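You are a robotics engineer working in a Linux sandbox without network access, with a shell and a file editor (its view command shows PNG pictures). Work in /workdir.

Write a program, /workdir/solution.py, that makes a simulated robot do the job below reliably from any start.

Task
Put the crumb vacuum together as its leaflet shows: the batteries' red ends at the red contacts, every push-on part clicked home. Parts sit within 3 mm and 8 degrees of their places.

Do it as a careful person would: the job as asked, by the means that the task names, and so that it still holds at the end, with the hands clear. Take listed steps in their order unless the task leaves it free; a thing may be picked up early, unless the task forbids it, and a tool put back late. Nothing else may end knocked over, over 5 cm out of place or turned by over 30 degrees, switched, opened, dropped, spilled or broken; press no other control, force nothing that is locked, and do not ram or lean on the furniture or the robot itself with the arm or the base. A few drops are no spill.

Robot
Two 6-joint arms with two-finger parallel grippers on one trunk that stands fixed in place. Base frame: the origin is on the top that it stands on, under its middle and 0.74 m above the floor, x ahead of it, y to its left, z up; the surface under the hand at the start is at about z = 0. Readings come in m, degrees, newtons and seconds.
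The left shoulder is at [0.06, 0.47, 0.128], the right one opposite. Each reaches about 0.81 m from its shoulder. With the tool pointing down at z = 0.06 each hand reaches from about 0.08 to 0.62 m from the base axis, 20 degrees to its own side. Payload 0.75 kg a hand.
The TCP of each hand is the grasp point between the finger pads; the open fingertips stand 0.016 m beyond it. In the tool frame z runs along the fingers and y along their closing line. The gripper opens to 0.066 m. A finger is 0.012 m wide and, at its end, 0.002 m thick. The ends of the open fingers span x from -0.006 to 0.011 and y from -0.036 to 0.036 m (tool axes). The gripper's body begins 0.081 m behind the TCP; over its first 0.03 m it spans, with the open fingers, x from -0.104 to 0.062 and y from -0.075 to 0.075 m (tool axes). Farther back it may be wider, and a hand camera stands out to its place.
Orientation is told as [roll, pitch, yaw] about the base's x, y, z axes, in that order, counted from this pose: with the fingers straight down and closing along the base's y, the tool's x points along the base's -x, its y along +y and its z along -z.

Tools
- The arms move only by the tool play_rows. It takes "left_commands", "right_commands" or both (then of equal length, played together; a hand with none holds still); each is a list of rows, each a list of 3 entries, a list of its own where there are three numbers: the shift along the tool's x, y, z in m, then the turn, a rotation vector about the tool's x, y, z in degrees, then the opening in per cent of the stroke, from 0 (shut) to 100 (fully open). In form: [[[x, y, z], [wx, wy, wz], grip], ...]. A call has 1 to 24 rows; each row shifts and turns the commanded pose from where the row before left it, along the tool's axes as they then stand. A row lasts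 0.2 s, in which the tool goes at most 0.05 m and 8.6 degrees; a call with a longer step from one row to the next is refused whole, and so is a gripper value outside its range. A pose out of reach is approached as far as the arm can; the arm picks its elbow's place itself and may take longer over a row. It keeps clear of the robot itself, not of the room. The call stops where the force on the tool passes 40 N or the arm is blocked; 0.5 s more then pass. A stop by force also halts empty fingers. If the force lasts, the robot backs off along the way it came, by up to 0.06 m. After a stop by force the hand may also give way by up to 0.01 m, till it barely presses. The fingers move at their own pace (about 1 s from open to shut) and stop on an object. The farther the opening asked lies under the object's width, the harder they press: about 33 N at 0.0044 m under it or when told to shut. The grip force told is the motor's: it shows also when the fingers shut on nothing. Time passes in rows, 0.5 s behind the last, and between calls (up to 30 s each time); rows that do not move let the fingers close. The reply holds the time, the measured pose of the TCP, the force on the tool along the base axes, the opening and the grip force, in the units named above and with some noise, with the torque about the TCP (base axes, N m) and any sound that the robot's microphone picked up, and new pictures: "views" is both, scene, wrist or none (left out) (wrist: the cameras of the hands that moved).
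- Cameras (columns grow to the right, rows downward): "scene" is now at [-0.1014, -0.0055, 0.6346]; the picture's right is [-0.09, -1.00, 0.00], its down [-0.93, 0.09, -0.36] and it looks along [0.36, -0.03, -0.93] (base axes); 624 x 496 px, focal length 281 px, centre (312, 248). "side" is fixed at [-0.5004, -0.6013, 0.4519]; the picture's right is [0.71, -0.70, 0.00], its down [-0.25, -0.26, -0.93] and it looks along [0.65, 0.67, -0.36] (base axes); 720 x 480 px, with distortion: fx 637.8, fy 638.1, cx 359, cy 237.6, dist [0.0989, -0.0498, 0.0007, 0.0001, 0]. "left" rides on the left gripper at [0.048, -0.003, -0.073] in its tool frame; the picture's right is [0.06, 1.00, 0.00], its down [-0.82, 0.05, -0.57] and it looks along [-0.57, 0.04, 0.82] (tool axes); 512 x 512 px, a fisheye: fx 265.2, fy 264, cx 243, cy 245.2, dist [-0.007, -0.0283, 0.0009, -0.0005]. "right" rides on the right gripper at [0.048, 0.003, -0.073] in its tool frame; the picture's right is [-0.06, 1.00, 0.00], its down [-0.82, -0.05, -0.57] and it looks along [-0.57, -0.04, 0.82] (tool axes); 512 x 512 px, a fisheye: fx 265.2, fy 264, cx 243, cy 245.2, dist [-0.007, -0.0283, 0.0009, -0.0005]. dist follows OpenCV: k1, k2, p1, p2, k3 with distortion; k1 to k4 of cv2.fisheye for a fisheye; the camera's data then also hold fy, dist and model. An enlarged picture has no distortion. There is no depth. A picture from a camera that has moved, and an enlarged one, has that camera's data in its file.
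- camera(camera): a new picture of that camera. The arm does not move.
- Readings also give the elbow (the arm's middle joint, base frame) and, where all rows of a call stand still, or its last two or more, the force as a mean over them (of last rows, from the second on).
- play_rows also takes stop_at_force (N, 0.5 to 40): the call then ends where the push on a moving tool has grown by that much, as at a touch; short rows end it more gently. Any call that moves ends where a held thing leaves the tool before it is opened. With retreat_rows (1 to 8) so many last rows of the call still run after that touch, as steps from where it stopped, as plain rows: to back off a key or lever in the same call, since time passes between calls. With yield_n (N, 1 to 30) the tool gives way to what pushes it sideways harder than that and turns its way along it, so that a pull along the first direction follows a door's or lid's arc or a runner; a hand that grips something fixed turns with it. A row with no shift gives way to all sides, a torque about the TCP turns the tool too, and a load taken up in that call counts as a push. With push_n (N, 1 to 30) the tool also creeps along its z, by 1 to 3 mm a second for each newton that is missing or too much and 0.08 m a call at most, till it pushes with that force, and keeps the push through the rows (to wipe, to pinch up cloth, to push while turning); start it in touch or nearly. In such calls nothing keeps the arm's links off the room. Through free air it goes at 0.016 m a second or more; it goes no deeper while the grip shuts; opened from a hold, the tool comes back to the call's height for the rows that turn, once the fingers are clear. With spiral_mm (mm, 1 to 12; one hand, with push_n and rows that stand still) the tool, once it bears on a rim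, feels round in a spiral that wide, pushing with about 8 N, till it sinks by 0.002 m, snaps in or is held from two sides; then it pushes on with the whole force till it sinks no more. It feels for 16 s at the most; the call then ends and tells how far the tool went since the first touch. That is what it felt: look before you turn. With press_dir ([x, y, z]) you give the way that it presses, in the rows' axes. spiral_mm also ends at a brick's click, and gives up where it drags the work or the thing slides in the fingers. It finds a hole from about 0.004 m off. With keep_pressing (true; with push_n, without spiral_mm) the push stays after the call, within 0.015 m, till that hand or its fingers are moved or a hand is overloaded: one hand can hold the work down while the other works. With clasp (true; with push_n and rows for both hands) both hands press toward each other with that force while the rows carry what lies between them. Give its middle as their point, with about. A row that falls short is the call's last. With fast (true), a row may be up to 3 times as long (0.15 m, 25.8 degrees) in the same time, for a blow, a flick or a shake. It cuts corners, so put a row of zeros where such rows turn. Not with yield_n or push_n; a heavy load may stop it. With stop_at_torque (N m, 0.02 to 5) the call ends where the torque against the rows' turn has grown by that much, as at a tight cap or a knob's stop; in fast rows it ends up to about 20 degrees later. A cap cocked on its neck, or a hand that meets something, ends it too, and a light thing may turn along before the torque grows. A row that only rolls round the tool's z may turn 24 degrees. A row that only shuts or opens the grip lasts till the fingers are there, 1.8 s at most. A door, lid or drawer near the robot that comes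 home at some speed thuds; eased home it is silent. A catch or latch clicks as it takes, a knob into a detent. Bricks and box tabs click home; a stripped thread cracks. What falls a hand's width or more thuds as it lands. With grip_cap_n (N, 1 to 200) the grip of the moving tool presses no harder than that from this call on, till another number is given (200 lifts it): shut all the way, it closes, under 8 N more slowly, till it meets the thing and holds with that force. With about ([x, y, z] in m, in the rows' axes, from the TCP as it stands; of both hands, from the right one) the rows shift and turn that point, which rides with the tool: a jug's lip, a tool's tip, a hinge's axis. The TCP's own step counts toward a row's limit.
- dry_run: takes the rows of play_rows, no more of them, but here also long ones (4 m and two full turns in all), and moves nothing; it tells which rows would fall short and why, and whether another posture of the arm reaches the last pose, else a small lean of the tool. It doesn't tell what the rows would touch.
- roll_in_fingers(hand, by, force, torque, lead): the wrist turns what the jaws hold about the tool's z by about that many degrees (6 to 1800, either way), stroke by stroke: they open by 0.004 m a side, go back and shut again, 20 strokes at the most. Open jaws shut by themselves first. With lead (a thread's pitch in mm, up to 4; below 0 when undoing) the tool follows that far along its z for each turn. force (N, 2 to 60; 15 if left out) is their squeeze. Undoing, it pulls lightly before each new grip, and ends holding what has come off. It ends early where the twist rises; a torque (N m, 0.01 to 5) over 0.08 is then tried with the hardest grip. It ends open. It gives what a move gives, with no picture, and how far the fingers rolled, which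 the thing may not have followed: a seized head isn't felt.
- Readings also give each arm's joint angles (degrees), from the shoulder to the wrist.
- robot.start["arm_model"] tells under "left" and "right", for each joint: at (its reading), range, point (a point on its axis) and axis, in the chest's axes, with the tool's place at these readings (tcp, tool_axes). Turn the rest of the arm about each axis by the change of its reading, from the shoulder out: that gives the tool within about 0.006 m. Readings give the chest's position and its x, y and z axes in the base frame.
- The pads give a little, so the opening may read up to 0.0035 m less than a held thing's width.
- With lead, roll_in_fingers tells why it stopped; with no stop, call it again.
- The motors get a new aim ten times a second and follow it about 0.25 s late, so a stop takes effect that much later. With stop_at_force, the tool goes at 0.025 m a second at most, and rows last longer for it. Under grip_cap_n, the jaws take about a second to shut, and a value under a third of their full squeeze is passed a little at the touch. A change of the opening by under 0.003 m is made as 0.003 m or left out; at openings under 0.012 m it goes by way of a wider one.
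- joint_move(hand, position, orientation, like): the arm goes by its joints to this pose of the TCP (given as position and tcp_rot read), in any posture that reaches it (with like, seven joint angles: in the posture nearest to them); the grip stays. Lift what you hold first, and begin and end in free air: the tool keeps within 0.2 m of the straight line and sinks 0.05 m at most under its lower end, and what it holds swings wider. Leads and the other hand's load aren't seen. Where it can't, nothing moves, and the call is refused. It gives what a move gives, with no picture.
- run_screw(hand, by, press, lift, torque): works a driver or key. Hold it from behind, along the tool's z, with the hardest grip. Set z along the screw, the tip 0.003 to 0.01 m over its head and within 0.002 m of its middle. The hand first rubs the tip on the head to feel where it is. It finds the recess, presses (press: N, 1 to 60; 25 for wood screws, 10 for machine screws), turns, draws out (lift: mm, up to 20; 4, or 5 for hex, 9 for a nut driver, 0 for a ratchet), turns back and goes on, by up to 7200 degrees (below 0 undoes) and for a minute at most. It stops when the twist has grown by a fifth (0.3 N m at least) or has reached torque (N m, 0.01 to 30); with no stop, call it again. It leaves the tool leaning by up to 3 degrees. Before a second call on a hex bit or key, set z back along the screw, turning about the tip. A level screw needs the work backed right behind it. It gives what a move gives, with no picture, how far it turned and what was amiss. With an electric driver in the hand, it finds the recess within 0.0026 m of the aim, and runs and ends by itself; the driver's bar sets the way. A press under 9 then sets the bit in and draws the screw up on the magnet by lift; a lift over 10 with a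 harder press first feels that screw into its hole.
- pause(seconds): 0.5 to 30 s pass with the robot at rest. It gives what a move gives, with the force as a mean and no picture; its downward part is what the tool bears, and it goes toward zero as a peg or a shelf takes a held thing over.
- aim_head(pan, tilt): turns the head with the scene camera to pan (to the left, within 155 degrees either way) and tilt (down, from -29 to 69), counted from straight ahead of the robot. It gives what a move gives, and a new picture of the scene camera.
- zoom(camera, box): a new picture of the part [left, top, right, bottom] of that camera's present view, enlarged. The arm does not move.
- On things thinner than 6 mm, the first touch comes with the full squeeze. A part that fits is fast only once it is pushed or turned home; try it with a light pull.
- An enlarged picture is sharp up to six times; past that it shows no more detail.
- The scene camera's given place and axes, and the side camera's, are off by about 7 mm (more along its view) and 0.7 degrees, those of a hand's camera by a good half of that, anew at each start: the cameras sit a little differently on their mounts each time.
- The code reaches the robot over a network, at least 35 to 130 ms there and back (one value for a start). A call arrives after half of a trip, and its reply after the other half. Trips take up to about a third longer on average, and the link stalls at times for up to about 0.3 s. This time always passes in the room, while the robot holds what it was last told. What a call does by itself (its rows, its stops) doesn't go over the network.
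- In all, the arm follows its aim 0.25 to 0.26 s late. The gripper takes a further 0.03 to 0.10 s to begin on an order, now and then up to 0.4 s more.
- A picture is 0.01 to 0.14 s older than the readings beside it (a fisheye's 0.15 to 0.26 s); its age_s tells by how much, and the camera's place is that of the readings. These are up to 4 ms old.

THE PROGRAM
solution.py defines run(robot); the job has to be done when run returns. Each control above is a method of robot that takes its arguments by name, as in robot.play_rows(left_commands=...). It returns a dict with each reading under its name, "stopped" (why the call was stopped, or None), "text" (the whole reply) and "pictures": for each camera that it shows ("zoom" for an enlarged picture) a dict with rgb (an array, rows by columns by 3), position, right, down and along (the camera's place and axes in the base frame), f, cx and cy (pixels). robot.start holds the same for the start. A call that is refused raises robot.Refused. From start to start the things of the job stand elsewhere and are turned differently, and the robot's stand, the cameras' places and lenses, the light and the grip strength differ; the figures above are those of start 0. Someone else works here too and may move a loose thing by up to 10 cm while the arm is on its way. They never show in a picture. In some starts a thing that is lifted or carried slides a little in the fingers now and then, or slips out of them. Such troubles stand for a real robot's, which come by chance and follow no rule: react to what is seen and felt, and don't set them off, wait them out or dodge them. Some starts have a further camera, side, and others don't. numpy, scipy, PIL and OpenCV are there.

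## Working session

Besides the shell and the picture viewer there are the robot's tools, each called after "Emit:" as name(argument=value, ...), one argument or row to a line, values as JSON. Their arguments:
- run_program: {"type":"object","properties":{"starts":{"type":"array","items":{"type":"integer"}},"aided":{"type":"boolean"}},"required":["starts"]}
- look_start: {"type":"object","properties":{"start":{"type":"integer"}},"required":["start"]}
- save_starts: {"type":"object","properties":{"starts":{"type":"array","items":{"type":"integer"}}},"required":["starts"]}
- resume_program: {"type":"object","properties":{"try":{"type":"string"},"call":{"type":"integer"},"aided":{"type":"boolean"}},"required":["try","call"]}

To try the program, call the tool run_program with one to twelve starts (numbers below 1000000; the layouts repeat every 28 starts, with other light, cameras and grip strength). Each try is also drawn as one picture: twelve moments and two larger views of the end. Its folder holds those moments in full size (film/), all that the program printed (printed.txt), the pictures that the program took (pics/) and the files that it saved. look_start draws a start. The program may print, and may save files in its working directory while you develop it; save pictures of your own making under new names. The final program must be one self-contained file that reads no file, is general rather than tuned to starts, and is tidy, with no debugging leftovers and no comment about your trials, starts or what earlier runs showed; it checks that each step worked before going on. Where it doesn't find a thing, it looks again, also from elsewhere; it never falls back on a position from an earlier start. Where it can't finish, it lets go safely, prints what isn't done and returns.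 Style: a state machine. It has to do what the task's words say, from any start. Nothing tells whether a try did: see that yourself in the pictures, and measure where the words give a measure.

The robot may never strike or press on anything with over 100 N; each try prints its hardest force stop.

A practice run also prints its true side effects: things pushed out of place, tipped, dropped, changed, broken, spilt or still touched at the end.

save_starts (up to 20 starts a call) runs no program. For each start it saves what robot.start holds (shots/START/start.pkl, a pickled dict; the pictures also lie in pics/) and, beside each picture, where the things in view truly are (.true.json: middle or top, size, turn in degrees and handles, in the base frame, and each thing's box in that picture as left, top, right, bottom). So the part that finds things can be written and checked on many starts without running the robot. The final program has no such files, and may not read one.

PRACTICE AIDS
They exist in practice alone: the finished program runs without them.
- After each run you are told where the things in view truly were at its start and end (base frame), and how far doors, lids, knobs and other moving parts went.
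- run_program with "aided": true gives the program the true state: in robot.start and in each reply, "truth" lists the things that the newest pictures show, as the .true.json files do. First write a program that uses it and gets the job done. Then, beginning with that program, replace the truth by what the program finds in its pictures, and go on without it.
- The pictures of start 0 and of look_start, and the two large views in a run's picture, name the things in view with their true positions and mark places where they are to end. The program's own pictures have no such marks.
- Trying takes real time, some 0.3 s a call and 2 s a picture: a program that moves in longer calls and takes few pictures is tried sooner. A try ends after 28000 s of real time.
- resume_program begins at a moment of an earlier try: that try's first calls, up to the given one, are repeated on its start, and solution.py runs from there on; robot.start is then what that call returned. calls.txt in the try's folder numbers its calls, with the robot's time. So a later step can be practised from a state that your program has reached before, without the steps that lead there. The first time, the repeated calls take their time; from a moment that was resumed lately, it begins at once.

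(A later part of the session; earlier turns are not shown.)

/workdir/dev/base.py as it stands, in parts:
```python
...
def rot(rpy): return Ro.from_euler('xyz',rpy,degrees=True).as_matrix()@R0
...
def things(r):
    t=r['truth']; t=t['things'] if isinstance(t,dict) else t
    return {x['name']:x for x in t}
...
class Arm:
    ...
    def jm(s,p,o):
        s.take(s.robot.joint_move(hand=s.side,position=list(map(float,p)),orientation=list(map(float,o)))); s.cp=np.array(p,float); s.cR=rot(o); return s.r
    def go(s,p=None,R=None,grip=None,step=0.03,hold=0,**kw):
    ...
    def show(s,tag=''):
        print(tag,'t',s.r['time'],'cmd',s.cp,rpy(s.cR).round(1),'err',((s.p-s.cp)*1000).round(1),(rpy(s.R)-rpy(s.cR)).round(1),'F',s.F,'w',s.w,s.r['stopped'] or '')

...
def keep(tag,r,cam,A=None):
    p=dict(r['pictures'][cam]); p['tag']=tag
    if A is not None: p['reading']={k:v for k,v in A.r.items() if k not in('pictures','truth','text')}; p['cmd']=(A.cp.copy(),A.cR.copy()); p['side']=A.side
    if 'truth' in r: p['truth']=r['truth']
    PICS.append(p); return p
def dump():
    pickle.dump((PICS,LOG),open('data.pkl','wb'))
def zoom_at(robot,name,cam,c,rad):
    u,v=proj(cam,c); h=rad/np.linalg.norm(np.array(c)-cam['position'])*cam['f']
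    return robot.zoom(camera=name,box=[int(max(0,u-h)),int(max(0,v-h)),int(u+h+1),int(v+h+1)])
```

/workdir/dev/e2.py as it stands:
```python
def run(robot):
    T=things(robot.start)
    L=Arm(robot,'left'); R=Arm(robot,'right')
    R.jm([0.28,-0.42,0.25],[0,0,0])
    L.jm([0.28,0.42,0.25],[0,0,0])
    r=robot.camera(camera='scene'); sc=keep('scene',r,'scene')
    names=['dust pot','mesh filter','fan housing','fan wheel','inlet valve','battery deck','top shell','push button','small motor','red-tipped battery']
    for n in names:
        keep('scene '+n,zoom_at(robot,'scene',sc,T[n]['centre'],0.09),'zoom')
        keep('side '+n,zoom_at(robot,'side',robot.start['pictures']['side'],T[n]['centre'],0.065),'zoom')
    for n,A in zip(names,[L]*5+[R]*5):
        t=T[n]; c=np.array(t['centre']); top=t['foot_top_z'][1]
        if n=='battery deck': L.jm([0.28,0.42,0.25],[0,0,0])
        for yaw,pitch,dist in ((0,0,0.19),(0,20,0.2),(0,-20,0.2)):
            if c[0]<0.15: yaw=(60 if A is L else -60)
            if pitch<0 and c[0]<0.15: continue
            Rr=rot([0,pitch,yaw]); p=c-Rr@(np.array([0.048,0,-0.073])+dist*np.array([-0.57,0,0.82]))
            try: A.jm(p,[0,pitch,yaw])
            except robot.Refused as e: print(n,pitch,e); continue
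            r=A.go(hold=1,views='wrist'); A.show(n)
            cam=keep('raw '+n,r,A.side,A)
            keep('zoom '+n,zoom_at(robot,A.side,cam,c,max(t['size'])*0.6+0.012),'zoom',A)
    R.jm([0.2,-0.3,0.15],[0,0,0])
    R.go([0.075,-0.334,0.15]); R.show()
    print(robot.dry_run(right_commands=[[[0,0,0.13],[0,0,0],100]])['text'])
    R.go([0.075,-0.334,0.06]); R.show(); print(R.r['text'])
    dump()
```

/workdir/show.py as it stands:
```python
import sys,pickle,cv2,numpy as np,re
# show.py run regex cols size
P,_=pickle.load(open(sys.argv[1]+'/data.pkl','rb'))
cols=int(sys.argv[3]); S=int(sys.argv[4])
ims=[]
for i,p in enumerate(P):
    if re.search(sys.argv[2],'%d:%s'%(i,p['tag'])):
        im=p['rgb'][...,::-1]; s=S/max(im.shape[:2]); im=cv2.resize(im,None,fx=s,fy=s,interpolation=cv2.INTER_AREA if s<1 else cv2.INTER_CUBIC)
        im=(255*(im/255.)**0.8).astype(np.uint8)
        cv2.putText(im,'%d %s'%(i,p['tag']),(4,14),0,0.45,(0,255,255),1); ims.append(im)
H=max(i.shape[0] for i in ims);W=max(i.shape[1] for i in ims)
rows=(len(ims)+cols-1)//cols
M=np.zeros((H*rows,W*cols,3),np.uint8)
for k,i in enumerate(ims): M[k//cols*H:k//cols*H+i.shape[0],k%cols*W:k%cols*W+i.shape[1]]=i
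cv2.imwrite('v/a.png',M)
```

View /workdir/v/a.png

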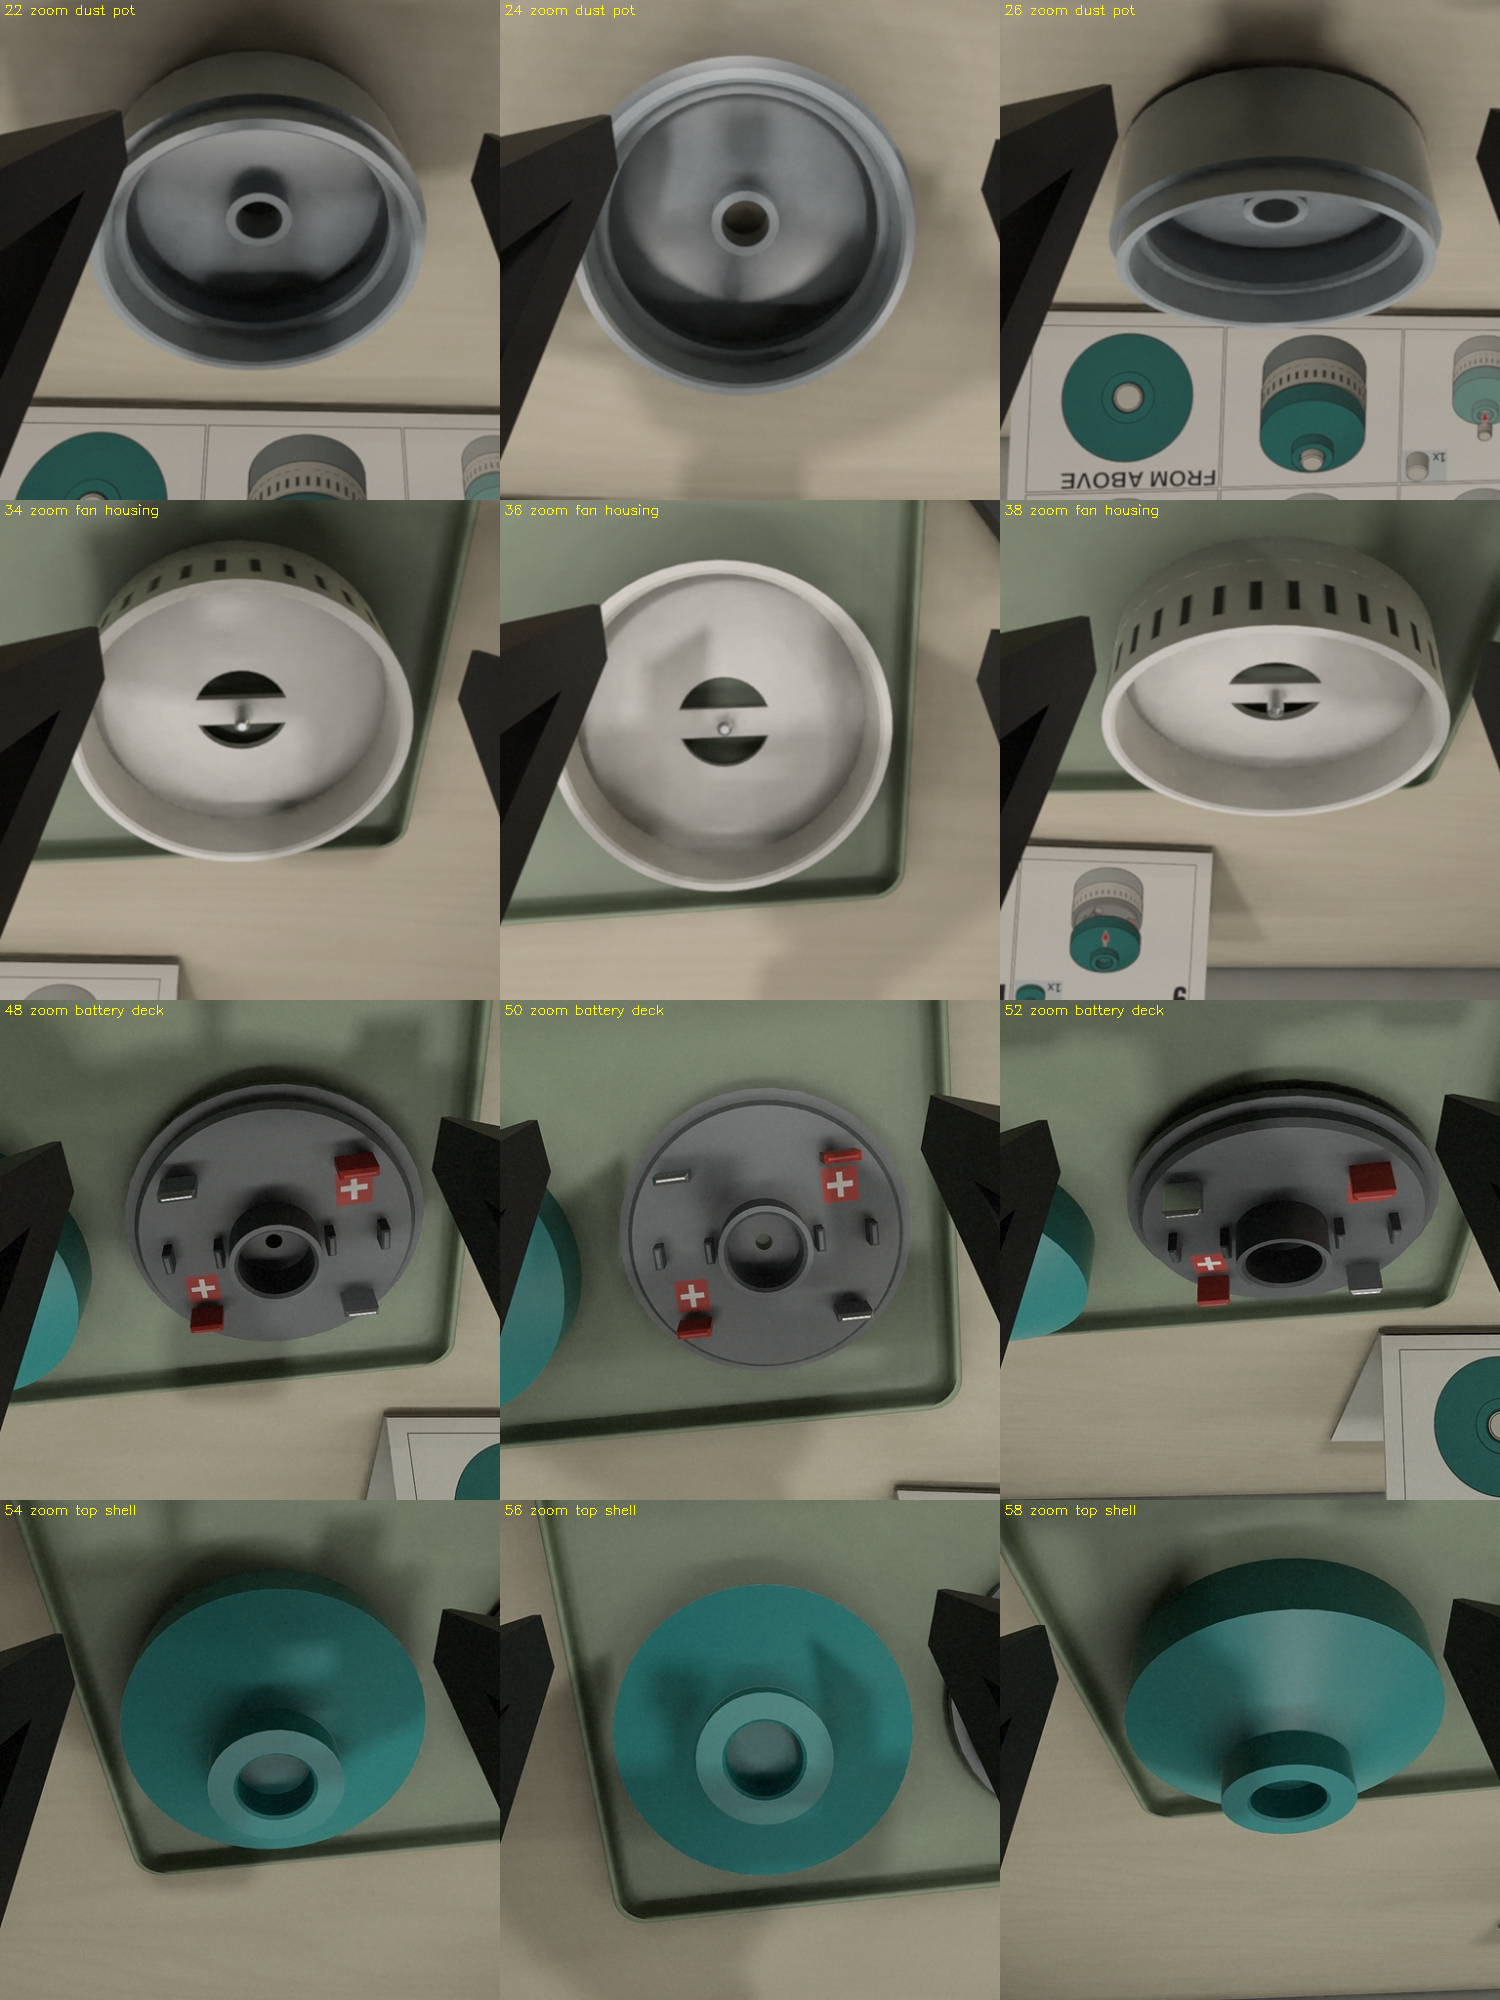

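```bash
cd /workdir; python3 show.py runs/006_start0 '^(28|32|40|44|60|64|68|66):' 4 400; cp v/a.png v/b.png;  python3 show.py runs/006_start13 '(scene|side|zoom) small' 3 500
```

```text
(no output)
```

View /workdir/v/b.png

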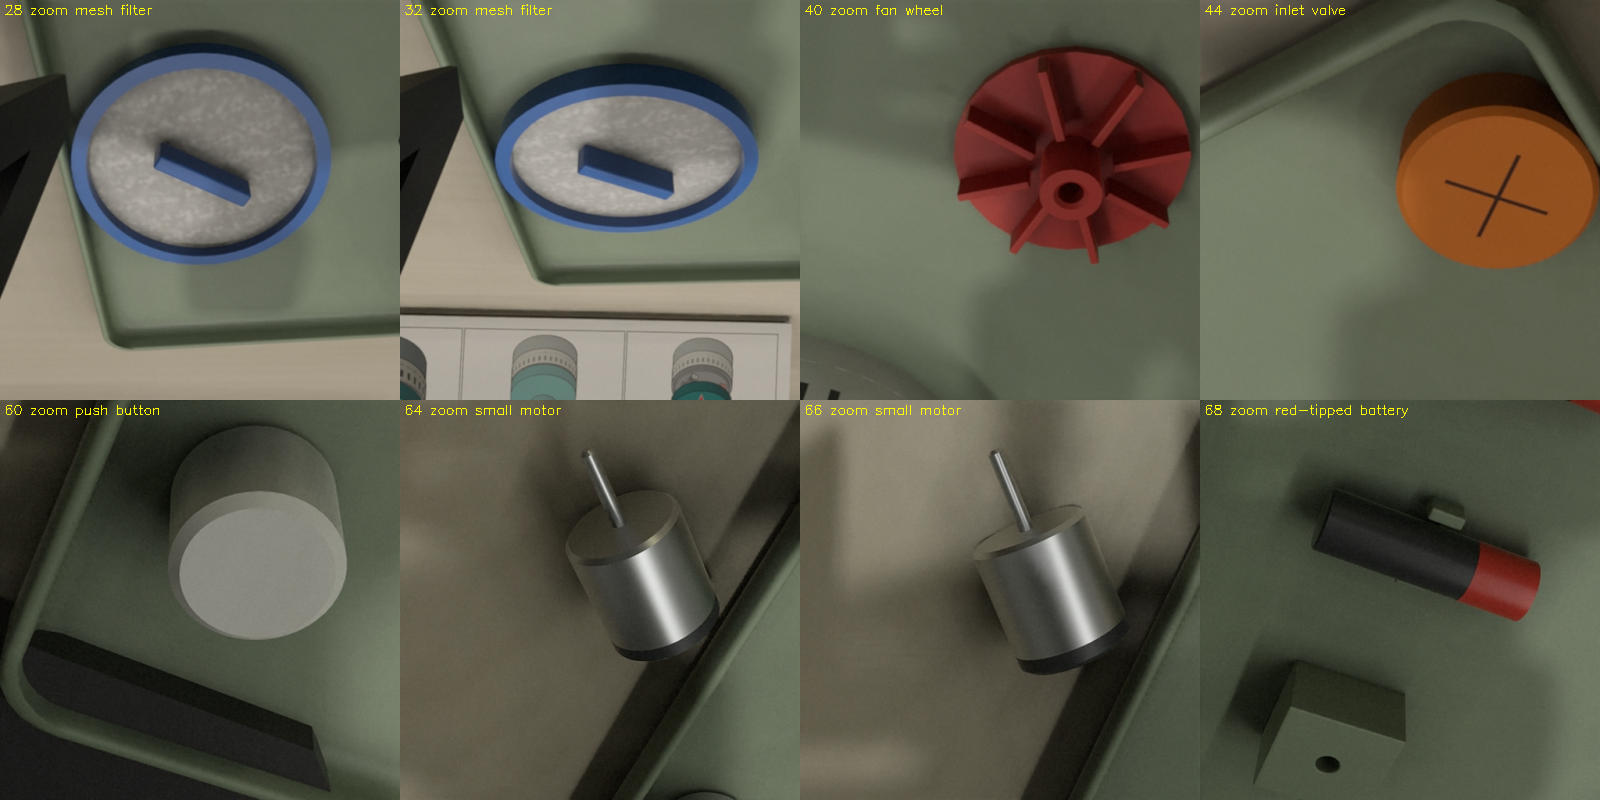

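View /workdir/v/a.png

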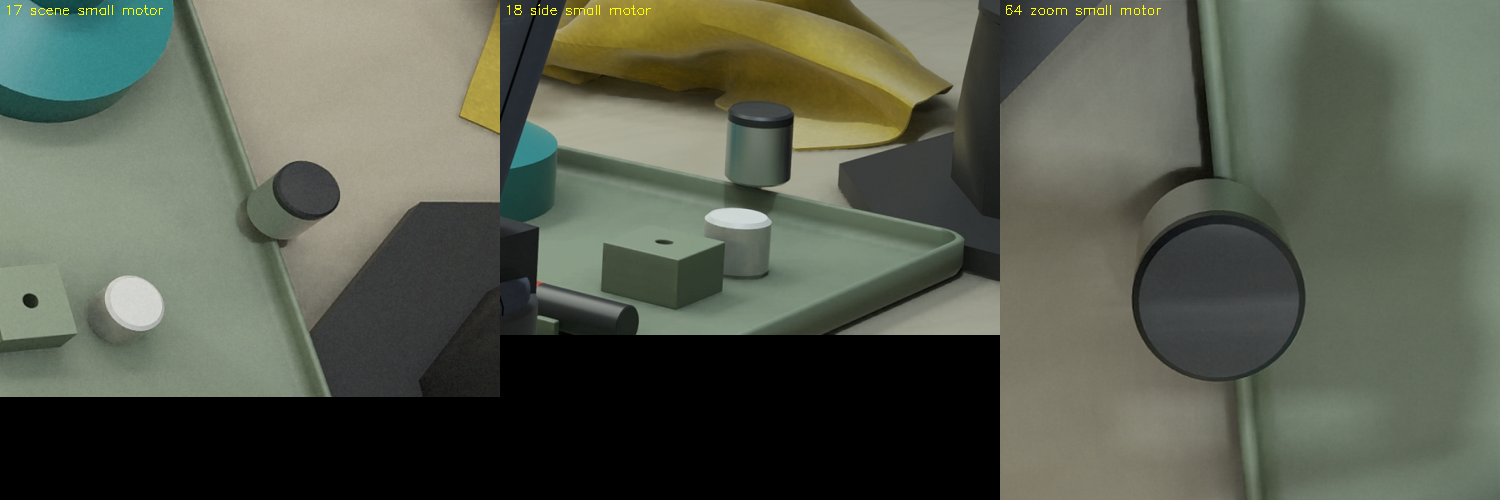

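```bash
cd /workdir; mkdir -p src; cat > src/a_geom.py <<'E'
"""Puts the crumb vacuum together as its leaflet shows.

Parts are found by fitting edge models to camera pictures.  The head camera says
roughly where a part is; the hand cameras measure it against the fingers.  All
lengths are in metres and all poses are 4 x 4 matrices in the base frame.
"""
import cv2
import numpy as np
from scipy.spatial.transform import Rotation

MM = 0.001
UP = np.array([0.0, 0.0, 1.0])
TOOL_DOWN = np.diag([-1.0, 1.0, -1.0])


# ---------------------------------------------------------------- geometry

def unit(v):
    v = np.asarray(v, float)
    return v / np.maximum(np.linalg.norm(v, axis=-1, keepdims=True), 1e-12)


def pose(rotation=np.eye(3), position=(0, 0, 0)):
    T = np.eye(4)
    T[:3, :3], T[:3, 3] = rotation, position
    return T


def inverse(T):
    return pose(T[:3, :3].T, -T[:3, :3].T @ T[:3, 3])


def apply(T, points):
    return np.asarray(points, float) @ T[:3, :3].T + T[:3, 3]


def shift(x=0.0, y=0.0, z=0.0):
    return pose(position=(x, y, z))


def moved(T, offset):
    return pose(T[:3, :3], T[:3, 3] + offset)


def turn(axis, degrees):
    return Rotation.from_rotvec(unit(axis) * degrees, degrees=True).as_matrix()


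def turn_onto(a, b):
    """The smallest rotation that takes direction a to direction b."""
    axis = np.cross(unit(a), unit(b))
    if np.linalg.norm(axis) < 1e-9:
        return np.eye(3) if np.dot(a, b) > 0 else turn(np.cross(a, [0.6, 0.8, 0.1]), 180)
    return turn(axis, angle_between(a, b))


def angle_between(a, b):
    return np.degrees(np.arccos(np.clip(unit(a) @ unit(b), -1, 1)))


def heading(v):
    return np.degrees(np.arctan2(v[1], v[0]))


def bearing(degrees):
    return turn(UP, degrees)[:, 0]


def wrap(degrees, period=360):
    return (degrees + period / 2) % period - period / 2


def flat(v):
    return np.array([v[0], v[1], 0.0])


def from_rpy(rpy):
    return Rotation.from_euler('xyz', rpy, degrees=True).as_matrix() @ TOOL_DOWN


def to_rpy(R):
    return Rotation.from_matrix(R @ TOOL_DOWN).as_euler('xyz', degrees=True)


E
cat > src/b_view.py <<'E'
# ---------------------------------------------------------------- pictures

class View:
    """A picture with the place and the lens of its camera."""

    def __init__(self, picture, offset=(0, 0, 0)):
        self.rgb = picture['rgb']
        self.height, self.width = self.rgb.shape[:2]
        axes = np.column_stack([picture['right'], picture['down'], picture['along']])
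        u, _, vt = np.linalg.svd(axes)
        self.T = pose(u @ vt, np.asarray(picture['position']) + offset)
        self.f = np.array([picture['f'], picture.get('fy', picture['f'])])
        self.c = np.array([picture['cx'], picture['cy']])
        self.fisheye = picture['dist'] if picture.get('model') == 'fisheye' else None
        self.colour = cv2.GaussianBlur(self.rgb.astype(np.float32), (0, 0), 0.7)
        self.tone = np.log(self.colour + 25)
        self.hidden = np.zeros((self.height, self.width), np.uint8)
        if self.fisheye is not None:
            lit = cv2.circle(np.zeros_like(self.hidden), tuple(int(c) for c in self.c), int(self.f[0] * 0.97), 1, -1)
            self.hidden[lit == 0] = 1

    @property
    def eye(self):
        return self.T[:3, 3]

    def bend(self, theta):
        k, t2 = self.fisheye, theta * theta
        return theta * (1 + t2 * (k[0] + t2 * (k[1] + t2 * (k[2] + t2 * k[3]))))

    def project(self, points):
        p = (np.asarray(points, float) - self.eye) @ self.T[:3, :3]
        if self.fisheye is None:
            return p[..., :2] / np.maximum(p[..., 2:], 1e-4) * self.f + self.c
        r = np.maximum(np.linalg.norm(p[..., :2], axis=-1, keepdims=True), 1e-12)
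        return p[..., :2] / r * self.bend(np.minimum(np.arctan2(r, p[..., 2:]), 1.4)) * self.f + self.c

    def rays(self, pixels):
        q = (np.asarray(pixels, float) - self.c) / self.f
        z = np.ones(q.shape[:-1] + (1,))
        if self.fisheye is not None:
            r = np.maximum(np.linalg.norm(q, axis=-1, keepdims=True), 1e-12)
            theta = r
            for _ in range(8):
                theta = np.minimum(theta + r - self.bend(theta), 1.4)
            q, z = q / r * np.sin(theta), np.cos(theta)
        return unit(np.concatenate([q, z], -1)) @ self.T[:3, :3].T

    def on_plane(self, pixels, z):
        d = self.rays(pixels)
        return self.eye + d * (z - self.eye[2]) / np.minimum(d[..., 2:], -0.05)

    def pixels_per_metre(self, point):
        side = unit(np.cross(point - self.eye, self.T[:3, 1] + 0.01))
        return np.linalg.norm(self.project(point + side * MM) - self.project(point)) / MM

    def shows(self, pixels, margin=2):
        u, v = pixels[..., 0], pixels[..., 1]
        inside = (u > margin) & (u < self.width - 1 - margin) & (v > margin) & (v < self.height - 1 - margin)
        rows = np.clip(v, 0, self.height - 1).astype(int)
        return inside & (self.hidden[rows, np.clip(u, 0, self.width - 1).astype(int)] == 0)

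    def sample(self, image, pixels):
        """The image's values at pixel positions of any array shape."""
        points = np.asarray(pixels, np.float32).reshape(-1, 2)
        grid = np.resize(points, (-(-len(points) // 1024), 1024, 2))
        values = cv2.remap(image, grid, None, cv2.INTER_LINEAR, borderMode=cv2.BORDER_REPLICATE)
        return values.reshape(-1, *image.shape[2:])[:len(points)].reshape(pixels.shape[:-1] + image.shape[2:])

    def contrast(self, pixels, normals):
        """How strongly the colour changes across a line through each pixel."""
        step = self.sample(self.tone, pixels + normals * 0.75) - self.sample(self.tone, pixels - normals * 0.75)
        grey = step.mean(-1)
        return np.sqrt(grey ** 2 + 3 * ((step - grey[..., None]) ** 2).mean(-1))


E
cat > dev/hough.py <<'E'
import sys,pickle
exec(open('src/a_geom.py').read()); exec(open('src/b_view.py').read())
from scipy.optimize import minimize
def truth(p,n):
    t=p['truth']; t=t['things'] if isinstance(t,dict) else t
    return [x for x in t if x['name']==n][-1]
def ring(T,r,z,a):
    P=np.stack([r[...,None]*np.cos(a),r[...,None]*np.sin(a),z[...,None]+0*a],-1); t=np.stack([-np.sin(a),np.cos(a),0*a],-1)
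    return apply(T,P),t@T[:3,:3].T
def score(v,T,r,z,a,cap=0.15):
    P,t=ring(T,np.array(r,float),np.array(z,float),a); u=v.project(P); d=unit(v.project(P+t*1e-4)-u); n=d[...,::-1]*[1,-1]
    return np.tanh(v.contrast(u,n)/cap).mean(-1)
def run(run,name,r0,z0,zmax,rmax):
    P,_=pickle.load(open(run+'/data.pkl','rb')); out=[]
    t=truth(P[0],name); c=np.array(t['centre']); c[2]=t['foot_top_z'][0]
    for p in P:
        if p['tag'] not in('scene '+name,'side '+name): continue
        v=View(p); a=np.linspace(0,2*np.pi,120,endpoint=False)
        ex,ey=v.T[:3,0],v.T[:3,1]
        g=np.arange(-22,22,0.25)*MM
        best=(-1,)
        Pp,tt=ring(pose(position=c),np.array(r0),np.array(z0),a); u=v.project(Pp); d=unit(v.project(Pp+tt*1e-4)-u); n=d[...,::-1]*[1,-1]
        ppm=v.pixels_per_metre(c)
        for dx in g:
            s=np.tanh(v.contrast(u[None]+np.stack([dx+0*g,g],-1)[:,None,None]*ppm,n)/0.15).mean((-1,-2)).ravel(); k=s.argmax()
            if s[k]>best[0]: best=(s[k],dx,g[k])
        print(p['tag'],best)
        T=pose(position=c+ex*best[1]+ey*best[2])
        rr,zz=np.meshgrid(np.arange(0,rmax,0.125)*MM,np.arange(zmax,-3,-0.125)*MM)
        out.append(score(v,T,rr,zz,a))
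    M=np.hstack([o/o.max() for o in out]+[(out[0]+out[1])/(out[0]+out[1]).max()])
    M=cv2.applyColorMap((M*255).astype(np.uint8),cv2.COLORMAP_INFERNO); W=rr.shape[1]
    for k in range(3):
        for r in range(0,rmax,10): cv2.putText(M,str(r),(k*W+r*8,M.shape[0]-3),0,0.35,(0,255,0)); M[::4,k*W+r*8]=(0,255,0)
    for z in range(0,zmax,10): cv2.putText(M,str(z),(0,(zmax-z)*8),0,0.35,(0,255,0)); M[(zmax-z)*8,::4]=(0,255,0)
    return M
Ms=[run('runs/006_start13','dust pot',[0.049,0.052],[0.042,0.035],46,58),run('runs/006_start13','fan housing',[0.053],[0.032],36,58),run('runs/006_start13','battery deck',[0.015,0.053],[0.029,0.007],33,58),run('runs/006_start13','top shell',[0.021,0.053],[0.05,0.022],54,58)]
cv2.imwrite('v/a.png',np.vstack(Ms))
E
python3 dev/hough.py
```

```text
scene dust pot (np.float32(0.5970303), np.float64(0.012), np.float64(0.00125))
side dust pot (np.float32(0.54578596), np.float64(0.0), np.float64(-0.00125))
scene fan housing (np.float32(0.6940734), np.float64(0.012), np.float64(-0.00125))
side fan housing (np.float32(0.85602415), np.float64(-0.00025), np.float64(-0.00125))
scene battery deck (np.float32(0.5294725), np.float64(0.01175), np.float64(0.0035))
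side battery deck (np.float32(0.5712601), np.float64(0.0), np.float64(-0.0022500000000000003))
scene top shell (np.float32(0.85151166), np.float64(0.0125), np.float64(0.0025))
side top shell (np.float32(0.5104202), np.float64(0.0), np.float64(-0.002))
```

View /workdir/v/a.png

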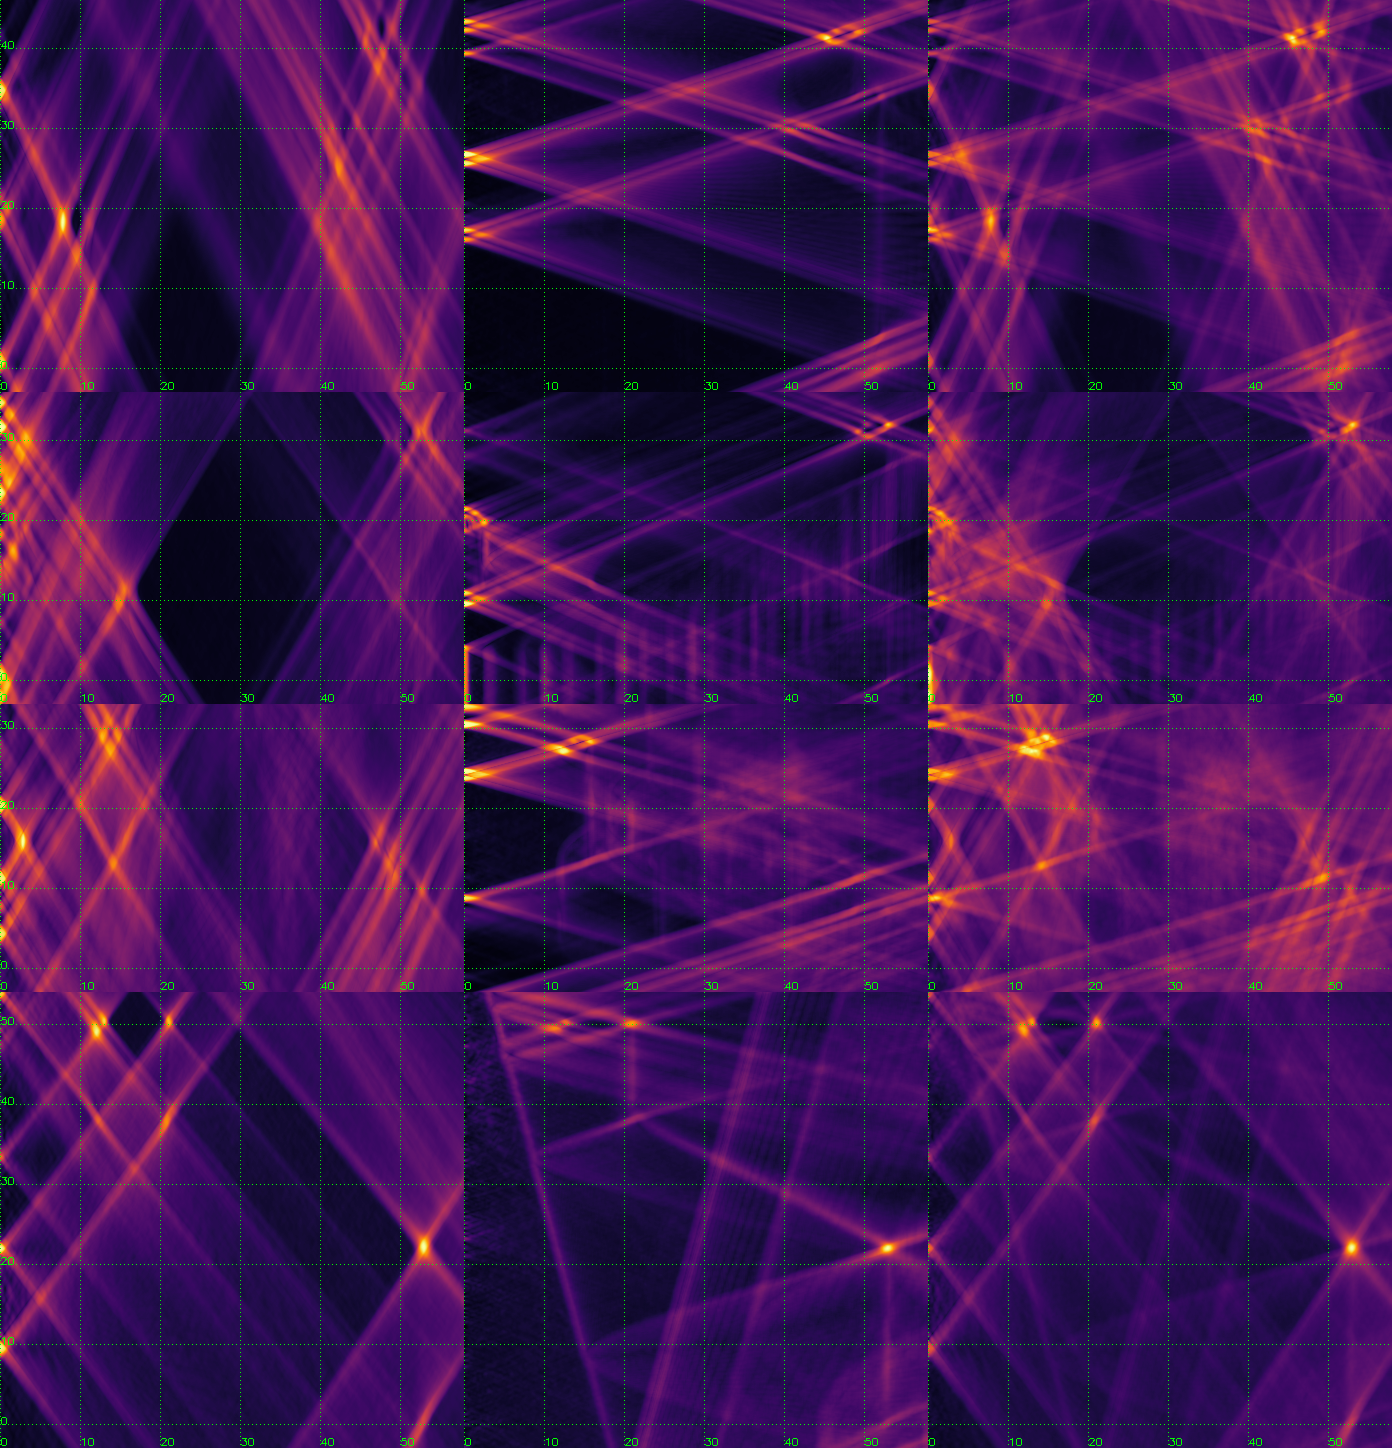

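```bash
cd /workdir; cat > dev/e3.py <<'E'
def run(robot):
    T=things(robot.start)
    L=Arm(robot,'left'); R=Arm(robot,'right')
    R.jm([0.25,-0.42,0.25],[0,0,0])
    L.jm([0.25,0.42,0.25],[0,0,0])
    c=np.array(T['dust pot']['centre'])
    for A,sg in ((L,1),(R,-1)):
        A.jm([0.42,sg*0.42,0.2],[0,25,0])
        for g in (100,75,50,25,0):
            r=A.go(grip=g,hold=6,views='wrist'); keep('finger raw %d'%g,r,A.side,A); A.show('f')
            keep('finger zoom %d'%g,robot.zoom(camera=A.side,box=[130,150,360,330]),'zoom',A)
        A.go(grip=100,hold=5)
        A.jm([c[0],c[1]+sg*0.05,0.14],[0,0,0])
        def shot(tag,p,o,via=True):
            if via: A.go(np.array(p)+[0,0,0.02],rot(o))
            r=A.go(p,rot(o),hold=1,views='wrist'); keep(tag,r,A.side,A); A.show(tag)
        z=0.095
        for yaw in (0,-45*sg,-90*sg,-135*sg,-45*sg,45*sg,0): shot('kin yaw %d'%yaw,[c[0],c[1],z],[0,0,yaw])
        for d in ([0,0.04,0],[0,-0.04,0],[-0.04,0,0],[0.03,0,0],[0,0,0.05],[0,0,0.1],[0,0,-0.02],[0,0,0]): shot('kin d %s'%d,np.array([c[0],c[1],z])+d,[0,0,0])
        for o in ([0,20,0],[0,-20,0],[15,0,0],[-15,0,0],[0,0,0]): shot('kin o %s'%o,[c[0],c[1],z],o)
        for ax in (0,1):
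            for dd in (3,3,3,3,-3,-3,-3,-3):
                p=A.cp.copy(); p[ax]+=dd*0.001; shot('kin s %d %d'%(ax,dd),p,[0,0,0],False)
        A.go([c[0],c[1]+sg*0.1,0.2])
        A.jm([0.25,sg*0.42,0.25],[0,0,0])
    L.jm([0.2,0.08,0.16],[0,0,0])
    R.jm([0.2,-0.09,0.15],[0,-50,90])
    for yaw in (0,-90,-45):
        L.go(R=rot([0,0,yaw]),grip=40,hold=3)
        r=robot.camera(camera='right'); cam=keep('other %d'%yaw,r,'right',L)
        keep('other zoom %d'%yaw,zoom_at(robot,'right',cam,L.p+[0,0,0.025],0.065),'zoom',L)
    dump()
    print('\n'*1500)
E
cat dev/base.py dev/e3.py > solution.py
```

```text
(no output)
```

Emit:
run_program(
  starts=[0,1,2],
  aided=true,
)

```text
start 0: the program ran to its end; ended at 198 s after 155 calls; force stops 0; side effects: none; picture: runs/007_start0/film.png
truly, at the start (base frame, m): dust pot middle [0.231, 0.002, 0.021], turned 79.0 degrees; mesh filter middle [0.197, 0.175, 0.01], turned 61.0 degrees; fan wheel middle [0.082, 0.256, 0.013], turned 76.0 degrees; small motor middle [0.017, -0.262, 0.012], turned 48.0 degrees; red-tipped battery middle [0.102, -0.158, 0.011], turned -87.0 degrees; red-tipped battery middle [0.105, -0.208, 0.011], turned -87.0 degrees; inlet valve middle [0.045, 0.151, 0.009], turned 132.0 degrees; fan housing middle [0.215, 0.32, 0.02], turned -87.0 degrees; battery deck middle [0.237, -0.179, 0.019], turned -87.0 degrees; top shell middle [0.244, -0.303, 0.029], turned -87.0 degrees; push button middle [0.075, -0.334, 0.014], turned -117.0 degrees; crumb vacuum leaflet middle [0.464, 0.071, 0.133], turned -95.0 degrees; green parts tray middle [0.181, -0.244, 0.011], turned -87.0 degrees; green parts tray middle [0.158, 0.255, 0.007], turned -87.0 degrees; yellow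 cloth middle [0.319, -0.551, 0.019], its own corners [[0.415, -0.625, 0.001], [0.371, -0.531, 0.001], [0.205, -0.461, 0.001], [0.344, -0.548, 0.047]], 27% lying open
truly, at the end (base frame, m): dust pot middle [0.154, 0.032, 0.021], turned 79.0 degrees; mesh filter middle [0.196, 0.175, 0.01], turned 61.0 degrees; fan wheel middle [0.08, 0.256, 0.013], turned 76.0 degrees; small motor middle [0.017, -0.262, 0.012], turned 48.0 degrees; red-tipped battery middle [0.1, -0.158, 0.011], turned -87.0 degrees; red-tipped battery middle [0.103, -0.208, 0.011], turned -87.0 degrees; inlet valve middle [0.043, 0.151, 0.009], turned 132.0 degrees; fan housing middle [0.213, 0.32, 0.02], turned -87.0 degrees; battery deck middle [0.236, -0.179, 0.019], turned -87.0 degrees; top shell middle [0.242, -0.303, 0.029], turned -87.0 degrees; push button middle [0.074, -0.334, 0.014], turned -117.0 degrees; crumb vacuum leaflet middle [0.394, 0.106, 0.133], turned -88.0 degrees; green parts tray middle [0.178, -0.244, 0.011], turned -87.0 degrees; green parts tray middle [0.155, 0.256, 0.007], turned -87.0 degrees
4.  8.7 1.2] w 0.066 
kin s 1 3 t 173.9 cmd [0.231 0.005 0.095] [0. 0. 0.] err [  1.1  -5.8 -12.3] [-1.7  0.4 -0.1] F [-2.5 -9.3 -1.5] w 0.066 
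kin s 1 3 t 174.9 cmd [0.231 0.008 0.095] [0. 0. 0.] err [ 0.3 -5.6 -8.8] [-1.4  0.3 -0.1] F [ -3.5 -12.4  -1.8] w 0.066 
kin s 1 3 t 176.0 cmd [0.231 0.011 0.095] [0. 0. 0.] err [ 0.9 -6.2 -9.5] [-1.4  0.3 -0.1] F [ -3.8 -12.6  -1.9] w 0.066 
kin s 1 3 t 177.1 cmd [0.231 0.014 0.095] [0. 0. 0.] err [ 0.6 -5.8 -9.8] [-1.4  0.3 -0.1] F [ -4.2 -12.5  -1.9] w 0.066 
kin s 1 -3 t 178.1 cmd [0.231 0.011 0.095] [0. 0. 0.] err [  0.8  -1.8 -10.4] [-1.2  0.3 -0.1] F [2.3 7.  1.5] w 0.066 
kin s 1 -3 t 179.2 cmd [0.231 0.008 0.095] [0. 0. 0.] err [ -0.3  -1.9 -15.6] [-1.7  0.5 -0.1] F [ 3.2 12.7  0.9] w 0.066 
kin s 1 -3 t 180.2 cmd [0.231 0.005 0.095] [0. 0. 0.] err [ -1.3  -1.1 -18.1] [-2.   0.6 -0.1] F [ 4.5 13.1  0.1] w 0.066 
kin s 1 -3 t 181.3 cmd [0.231 0.002 0.095] [0. 0. 0.] err [ -2.3  -1.3 -17.3] [-2.   0.5 -0.1] F [ 4.4 14.3  0.4] w 0.066

start 1: the program ran to its end; ended at 186 s after 155 calls; force stops 0; side effects: none; picture: runs/007_start1/film.png
truly, at the start (base frame, m): dust pot middle [0.191, -0.01, 0.021], turned 162.0 degrees; mesh filter middle [0.223, 0.183, 0.01], turned -92.0 degrees; fan wheel middle [0.071, 0.31, 0.013], turned -70.0 degrees; small motor middle [0.077, -0.274, 0.016], turned -128.0 degrees; red-tipped battery middle [0.111, -0.14, 0.011], turned -94.0 degrees; red-tipped battery middle [0.108, -0.19, 0.011], turned -94.0 degrees; inlet valve middle [0.093, 0.185, 0.009], turned -92.0 degrees; fan housing middle [0.246, 0.317, 0.02], turned -106.0 degrees; battery deck middle [0.244, -0.176, 0.019], turned -94.0 degrees; top shell middle [0.236, -0.3, 0.029], turned -94.0 degrees; push button middle [-0.001, -0.24, 0.01], turned 156.0 degrees; crumb vacuum leaflet middle [0.483, 0.022, 0.133], turned -101.0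 degrees; green parts tray middle [0.18, -0.234, 0.011], turned -94.0 degrees; green parts tray middle [0.165, 0.248, 0.007], turned -92.0 degrees; yellow cloth middle [0.319, -0.551, 0.019], its own corners [[0.415, -0.625, 0.001], [0.371, -0.531, 0.001], [0.205, -0.461, 0.001], [0.344, -0.548, 0.047]], 27% lying open
truly, at the end (base frame, m): dust pot middle [0.191, -0.01, 0.021], turned 162.0 degrees; mesh filter middle [0.223, 0.183, 0.01], turned -92.0 degrees; fan wheel middle [0.071, 0.31, 0.013], turned -70.0 degrees; small motor middle [0.077, -0.274, 0.016], turned -128.0 degrees; red-tipped battery middle [0.111, -0.14, 0.011], turned -94.0 degrees; red-tipped battery middle [0.108, -0.19, 0.011], turned -94.0 degrees; inlet valve middle [0.093, 0.185, 0.009], turned -92.0 degrees; fan housing middle [0.246, 0.317, 0.02], turned -106.0 degrees; battery deck middle [0.244, -0.176, 0.019], turned -94.0 degrees; top shell middle [0.236, -0.3, 0.029], turned -94.0 degrees; push button middle [-0.001, -0.24, 0.01], turned 156.0 degrees; green parts tray middle [0.18, -0.234, 0.011], turned -94.0 degrees; green parts tray middle [0.165, 0.248, 0.007], turned -92.0 degrees; crumb vacuum leaflet middle [0.453, 0.109, 0.133], turned -107.0 degrees
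655 
kin s 1 3 t 162.9 cmd [ 0.191 -0.007  0.095] [0. 0. 0.] err [ 0.7 -5.3 -9.3] [-1.6  0.4 -0.1] F [-1.6 -8.4 -1.8] w 0.0655 
kin s 1 3 t 163.9 cmd [ 0.191 -0.004  0.095] [0. 0. 0.] err [ 1.2 -5.8 -7.8] [-1.5  0.4 -0.1] F [ -2.1 -10.4  -1.3] w 0.0655 
kin s 1 3 t 164.9 cmd [ 0.191 -0.001  0.095] [0. 0. 0.] err [ 0.7 -5.4 -8.3] [-1.5  0.4 -0.1] F [ -2.6 -11.3  -1.4] w 0.0655 
kin s 1 3 t 165.9 cmd [0.191 0.002 0.095] [0. 0. 0.] err [ 1.1 -5.  -7.8] [-1.3  0.3 -0. ] F [-1.7 -9.8 -1.8] w 0.0655 
kin s 1 -3 t 166.8 cmd [ 0.191 -0.001  0.095] [0. 0. 0.] err [ 1.1 -1.7 -7.8] [-1.2  0.3  0. ] F [2.1 2.9 1.4] w 0.0655 
kin s 1 -3 t 167.8 cmd [ 0.191 -0.004  0.095] [0. 0. 0.] err [  0.3  -1.4 -12.4] [-1.6  0.4  0. ] F [2.3 8.9 0.9] w 0.0655 
kin s 1 -3 t 168.8 cmd [ 0.191 -0.007  0.095] [0. 0. 0.] err [ -0.7  -1.6 -15.9] [-2.   0.5 -0. ] F [ 3.6 11.5 -1.1] w 0.0655 
kin s 1 -3 t 169.8 cmd [ 0.191 -0.01   0.095] [0. 0. 0.] err [ -1.3  -1.5 -16. ] [-2.   0.5 -0. ] F [ 2.2 10.6 -1. ] w 0.0655

start 2: the program ran to its end; ended at 193 s after 155 calls; force stops 0; side effects: none; picture: runs/007_start2/film.png
truly, at the start (base frame, m): dust pot middle [0.173, -0.008, 0.021], turned -69.0 degrees; mesh filter middle [0.193, 0.177, 0.01], turned -6.0 degrees; fan wheel middle [0.072, 0.255, 0.013], turned -80.0 degrees; small motor middle [-0.035, -0.304, 0.012], turned 49.0 degrees; red-tipped battery middle [0.094, -0.136, 0.011], turned -90.0 degrees; red-tipped battery middle [0.094, -0.186, 0.011], turned -90.0 degrees; inlet valve middle [0.107, 0.184, 0.009], turned -85.0 degrees; fan housing middle [0.226, 0.321, 0.02], turned -85.0 degrees; battery deck middle [0.228, -0.163, 0.019], turned -90.0 degrees; top shell middle [0.228, -0.287, 0.029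], turned -90.0 degrees; push button middle [0.213, -0.384, 0.01], turned -139.0 degrees; crumb vacuum leaflet middle [0.488, 0.017, 0.133], turned -100.0 degrees; yellow cloth middle [0.318, -0.552, 0.019], its own corners [[0.415, -0.626, 0.001], [0.371, -0.531, 0.001], [0.205, -0.461, 0.001], [0.344, -0.548, 0.047]], 27% lying open; green parts tray middle [0.168, -0.225, 0.011], turned -90.0 degrees; green parts tray middle [0.171, 0.254, 0.007], turned -85.0 degrees
truly, at the end (base frame, m): dust pot middle [0.271, -0.013, 0.021], turned -67.0 degrees; mesh filter middle [0.193, 0.177, 0.01], turned -6.0 degrees; fan wheel middle [0.072, 0.255, 0.013], turned -80.0 degrees; small motor middle [-0.035, -0.304, 0.012], turned 49.0 degrees; red-tipped battery middle [0.094, -0.136, 0.011], turned -90.0 degrees; red-tipped battery middle [0.094, -0.186, 0.011], turned -90.0 degrees; inlet valve middle [0.107, 0.184, 0.009], turned -85.0 degrees; fan housing middle [0.226, 0.321, 0.02], turned -85.0 degrees; battery deck middle [0.228, -0.163, 0.019], turned -90.0 degrees; top shell middle [0.228, -0.287, 0.029], turned -90.0 degrees; push button middle [0.213, -0.384, 0.01], turned -139.0 degrees; green parts tray middle [0.168, -0.225, 0.011], turned -90.0 degrees; green parts tray middle [0.171, 0.254, 0.007], turned -85.0 degrees; crumb vacuum leaflet middle [0.476, 0.058, 0.133], turned -102.0 degrees
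658 
kin s 1 3 t 170.0 cmd [ 0.173 -0.005  0.095] [0. 0. 0.] err [ 1.2 -4.9 -7.7] [-1.3  0.3  0.1] F [-1.4 -6.4  0. ] w 0.0658 
kin s 1 3 t 171.1 cmd [ 0.173 -0.002  0.095] [0. 0. 0.] err [ 0.6 -5.7 -8.8] [-1.5  0.4  0.1] F [ -2.4 -11.7  -1.7] w 0.0658 
kin s 1 3 t 172.1 cmd [0.173 0.001 0.095] [0. 0. 0.] err [ 0.9 -5.9 -9. ] [-1.6  0.4  0. ] F [ -2.1 -11.5  -0.9] w 0.0658 
kin s 1 3 t 173.1 cmd [0.173 0.004 0.095] [0. 0. 0.] err [ 1.5 -5.7 -9.7] [-1.6  0.4  0. ] F [ -1.7 -10.9  -1.7] w 0.0658 
kin s 1 -3 t 174.1 cmd [0.173 0.001 0.095] [0. 0. 0.] err [ 1.8 -1.8 -9.7] [-1.3  0.3 -0. ] F [2.4 5.9 1.7] w 0.0658 
kin s 1 -3 t 175.1 cmd [ 0.173 -0.002  0.095] [0. 0. 0.] err [  0.5  -3.  -15.1] [-2.1  0.5  0. ] F [ 2.6 12.7  0.5] w 0.0658 
kin s 1 -3 t 176.1 cmd [ 0.173 -0.005  0.095] [0. 0. 0.] err [  0.2  -2.4 -16. ] [-2.2  0.5 -0. ] F [ 3.3 11.7 -0.8] w 0.0658 
kin s 1 -3 t 177.2 cmd [ 0.173 -0.008  0.095] [0. 0. 0.] err [ -0.5  -1.7 -15.8] [-2.1  0.5  0. ] F [ 3.2 12.2 -1.1] w 0.0658
```

```bash
cd /workdir; ls runs; grep '>>' runs/007*/printed.txt | head
```

```text
003_start0
005_start0
006_start0
006_start13
007_start0
007_start1
007_start2
```

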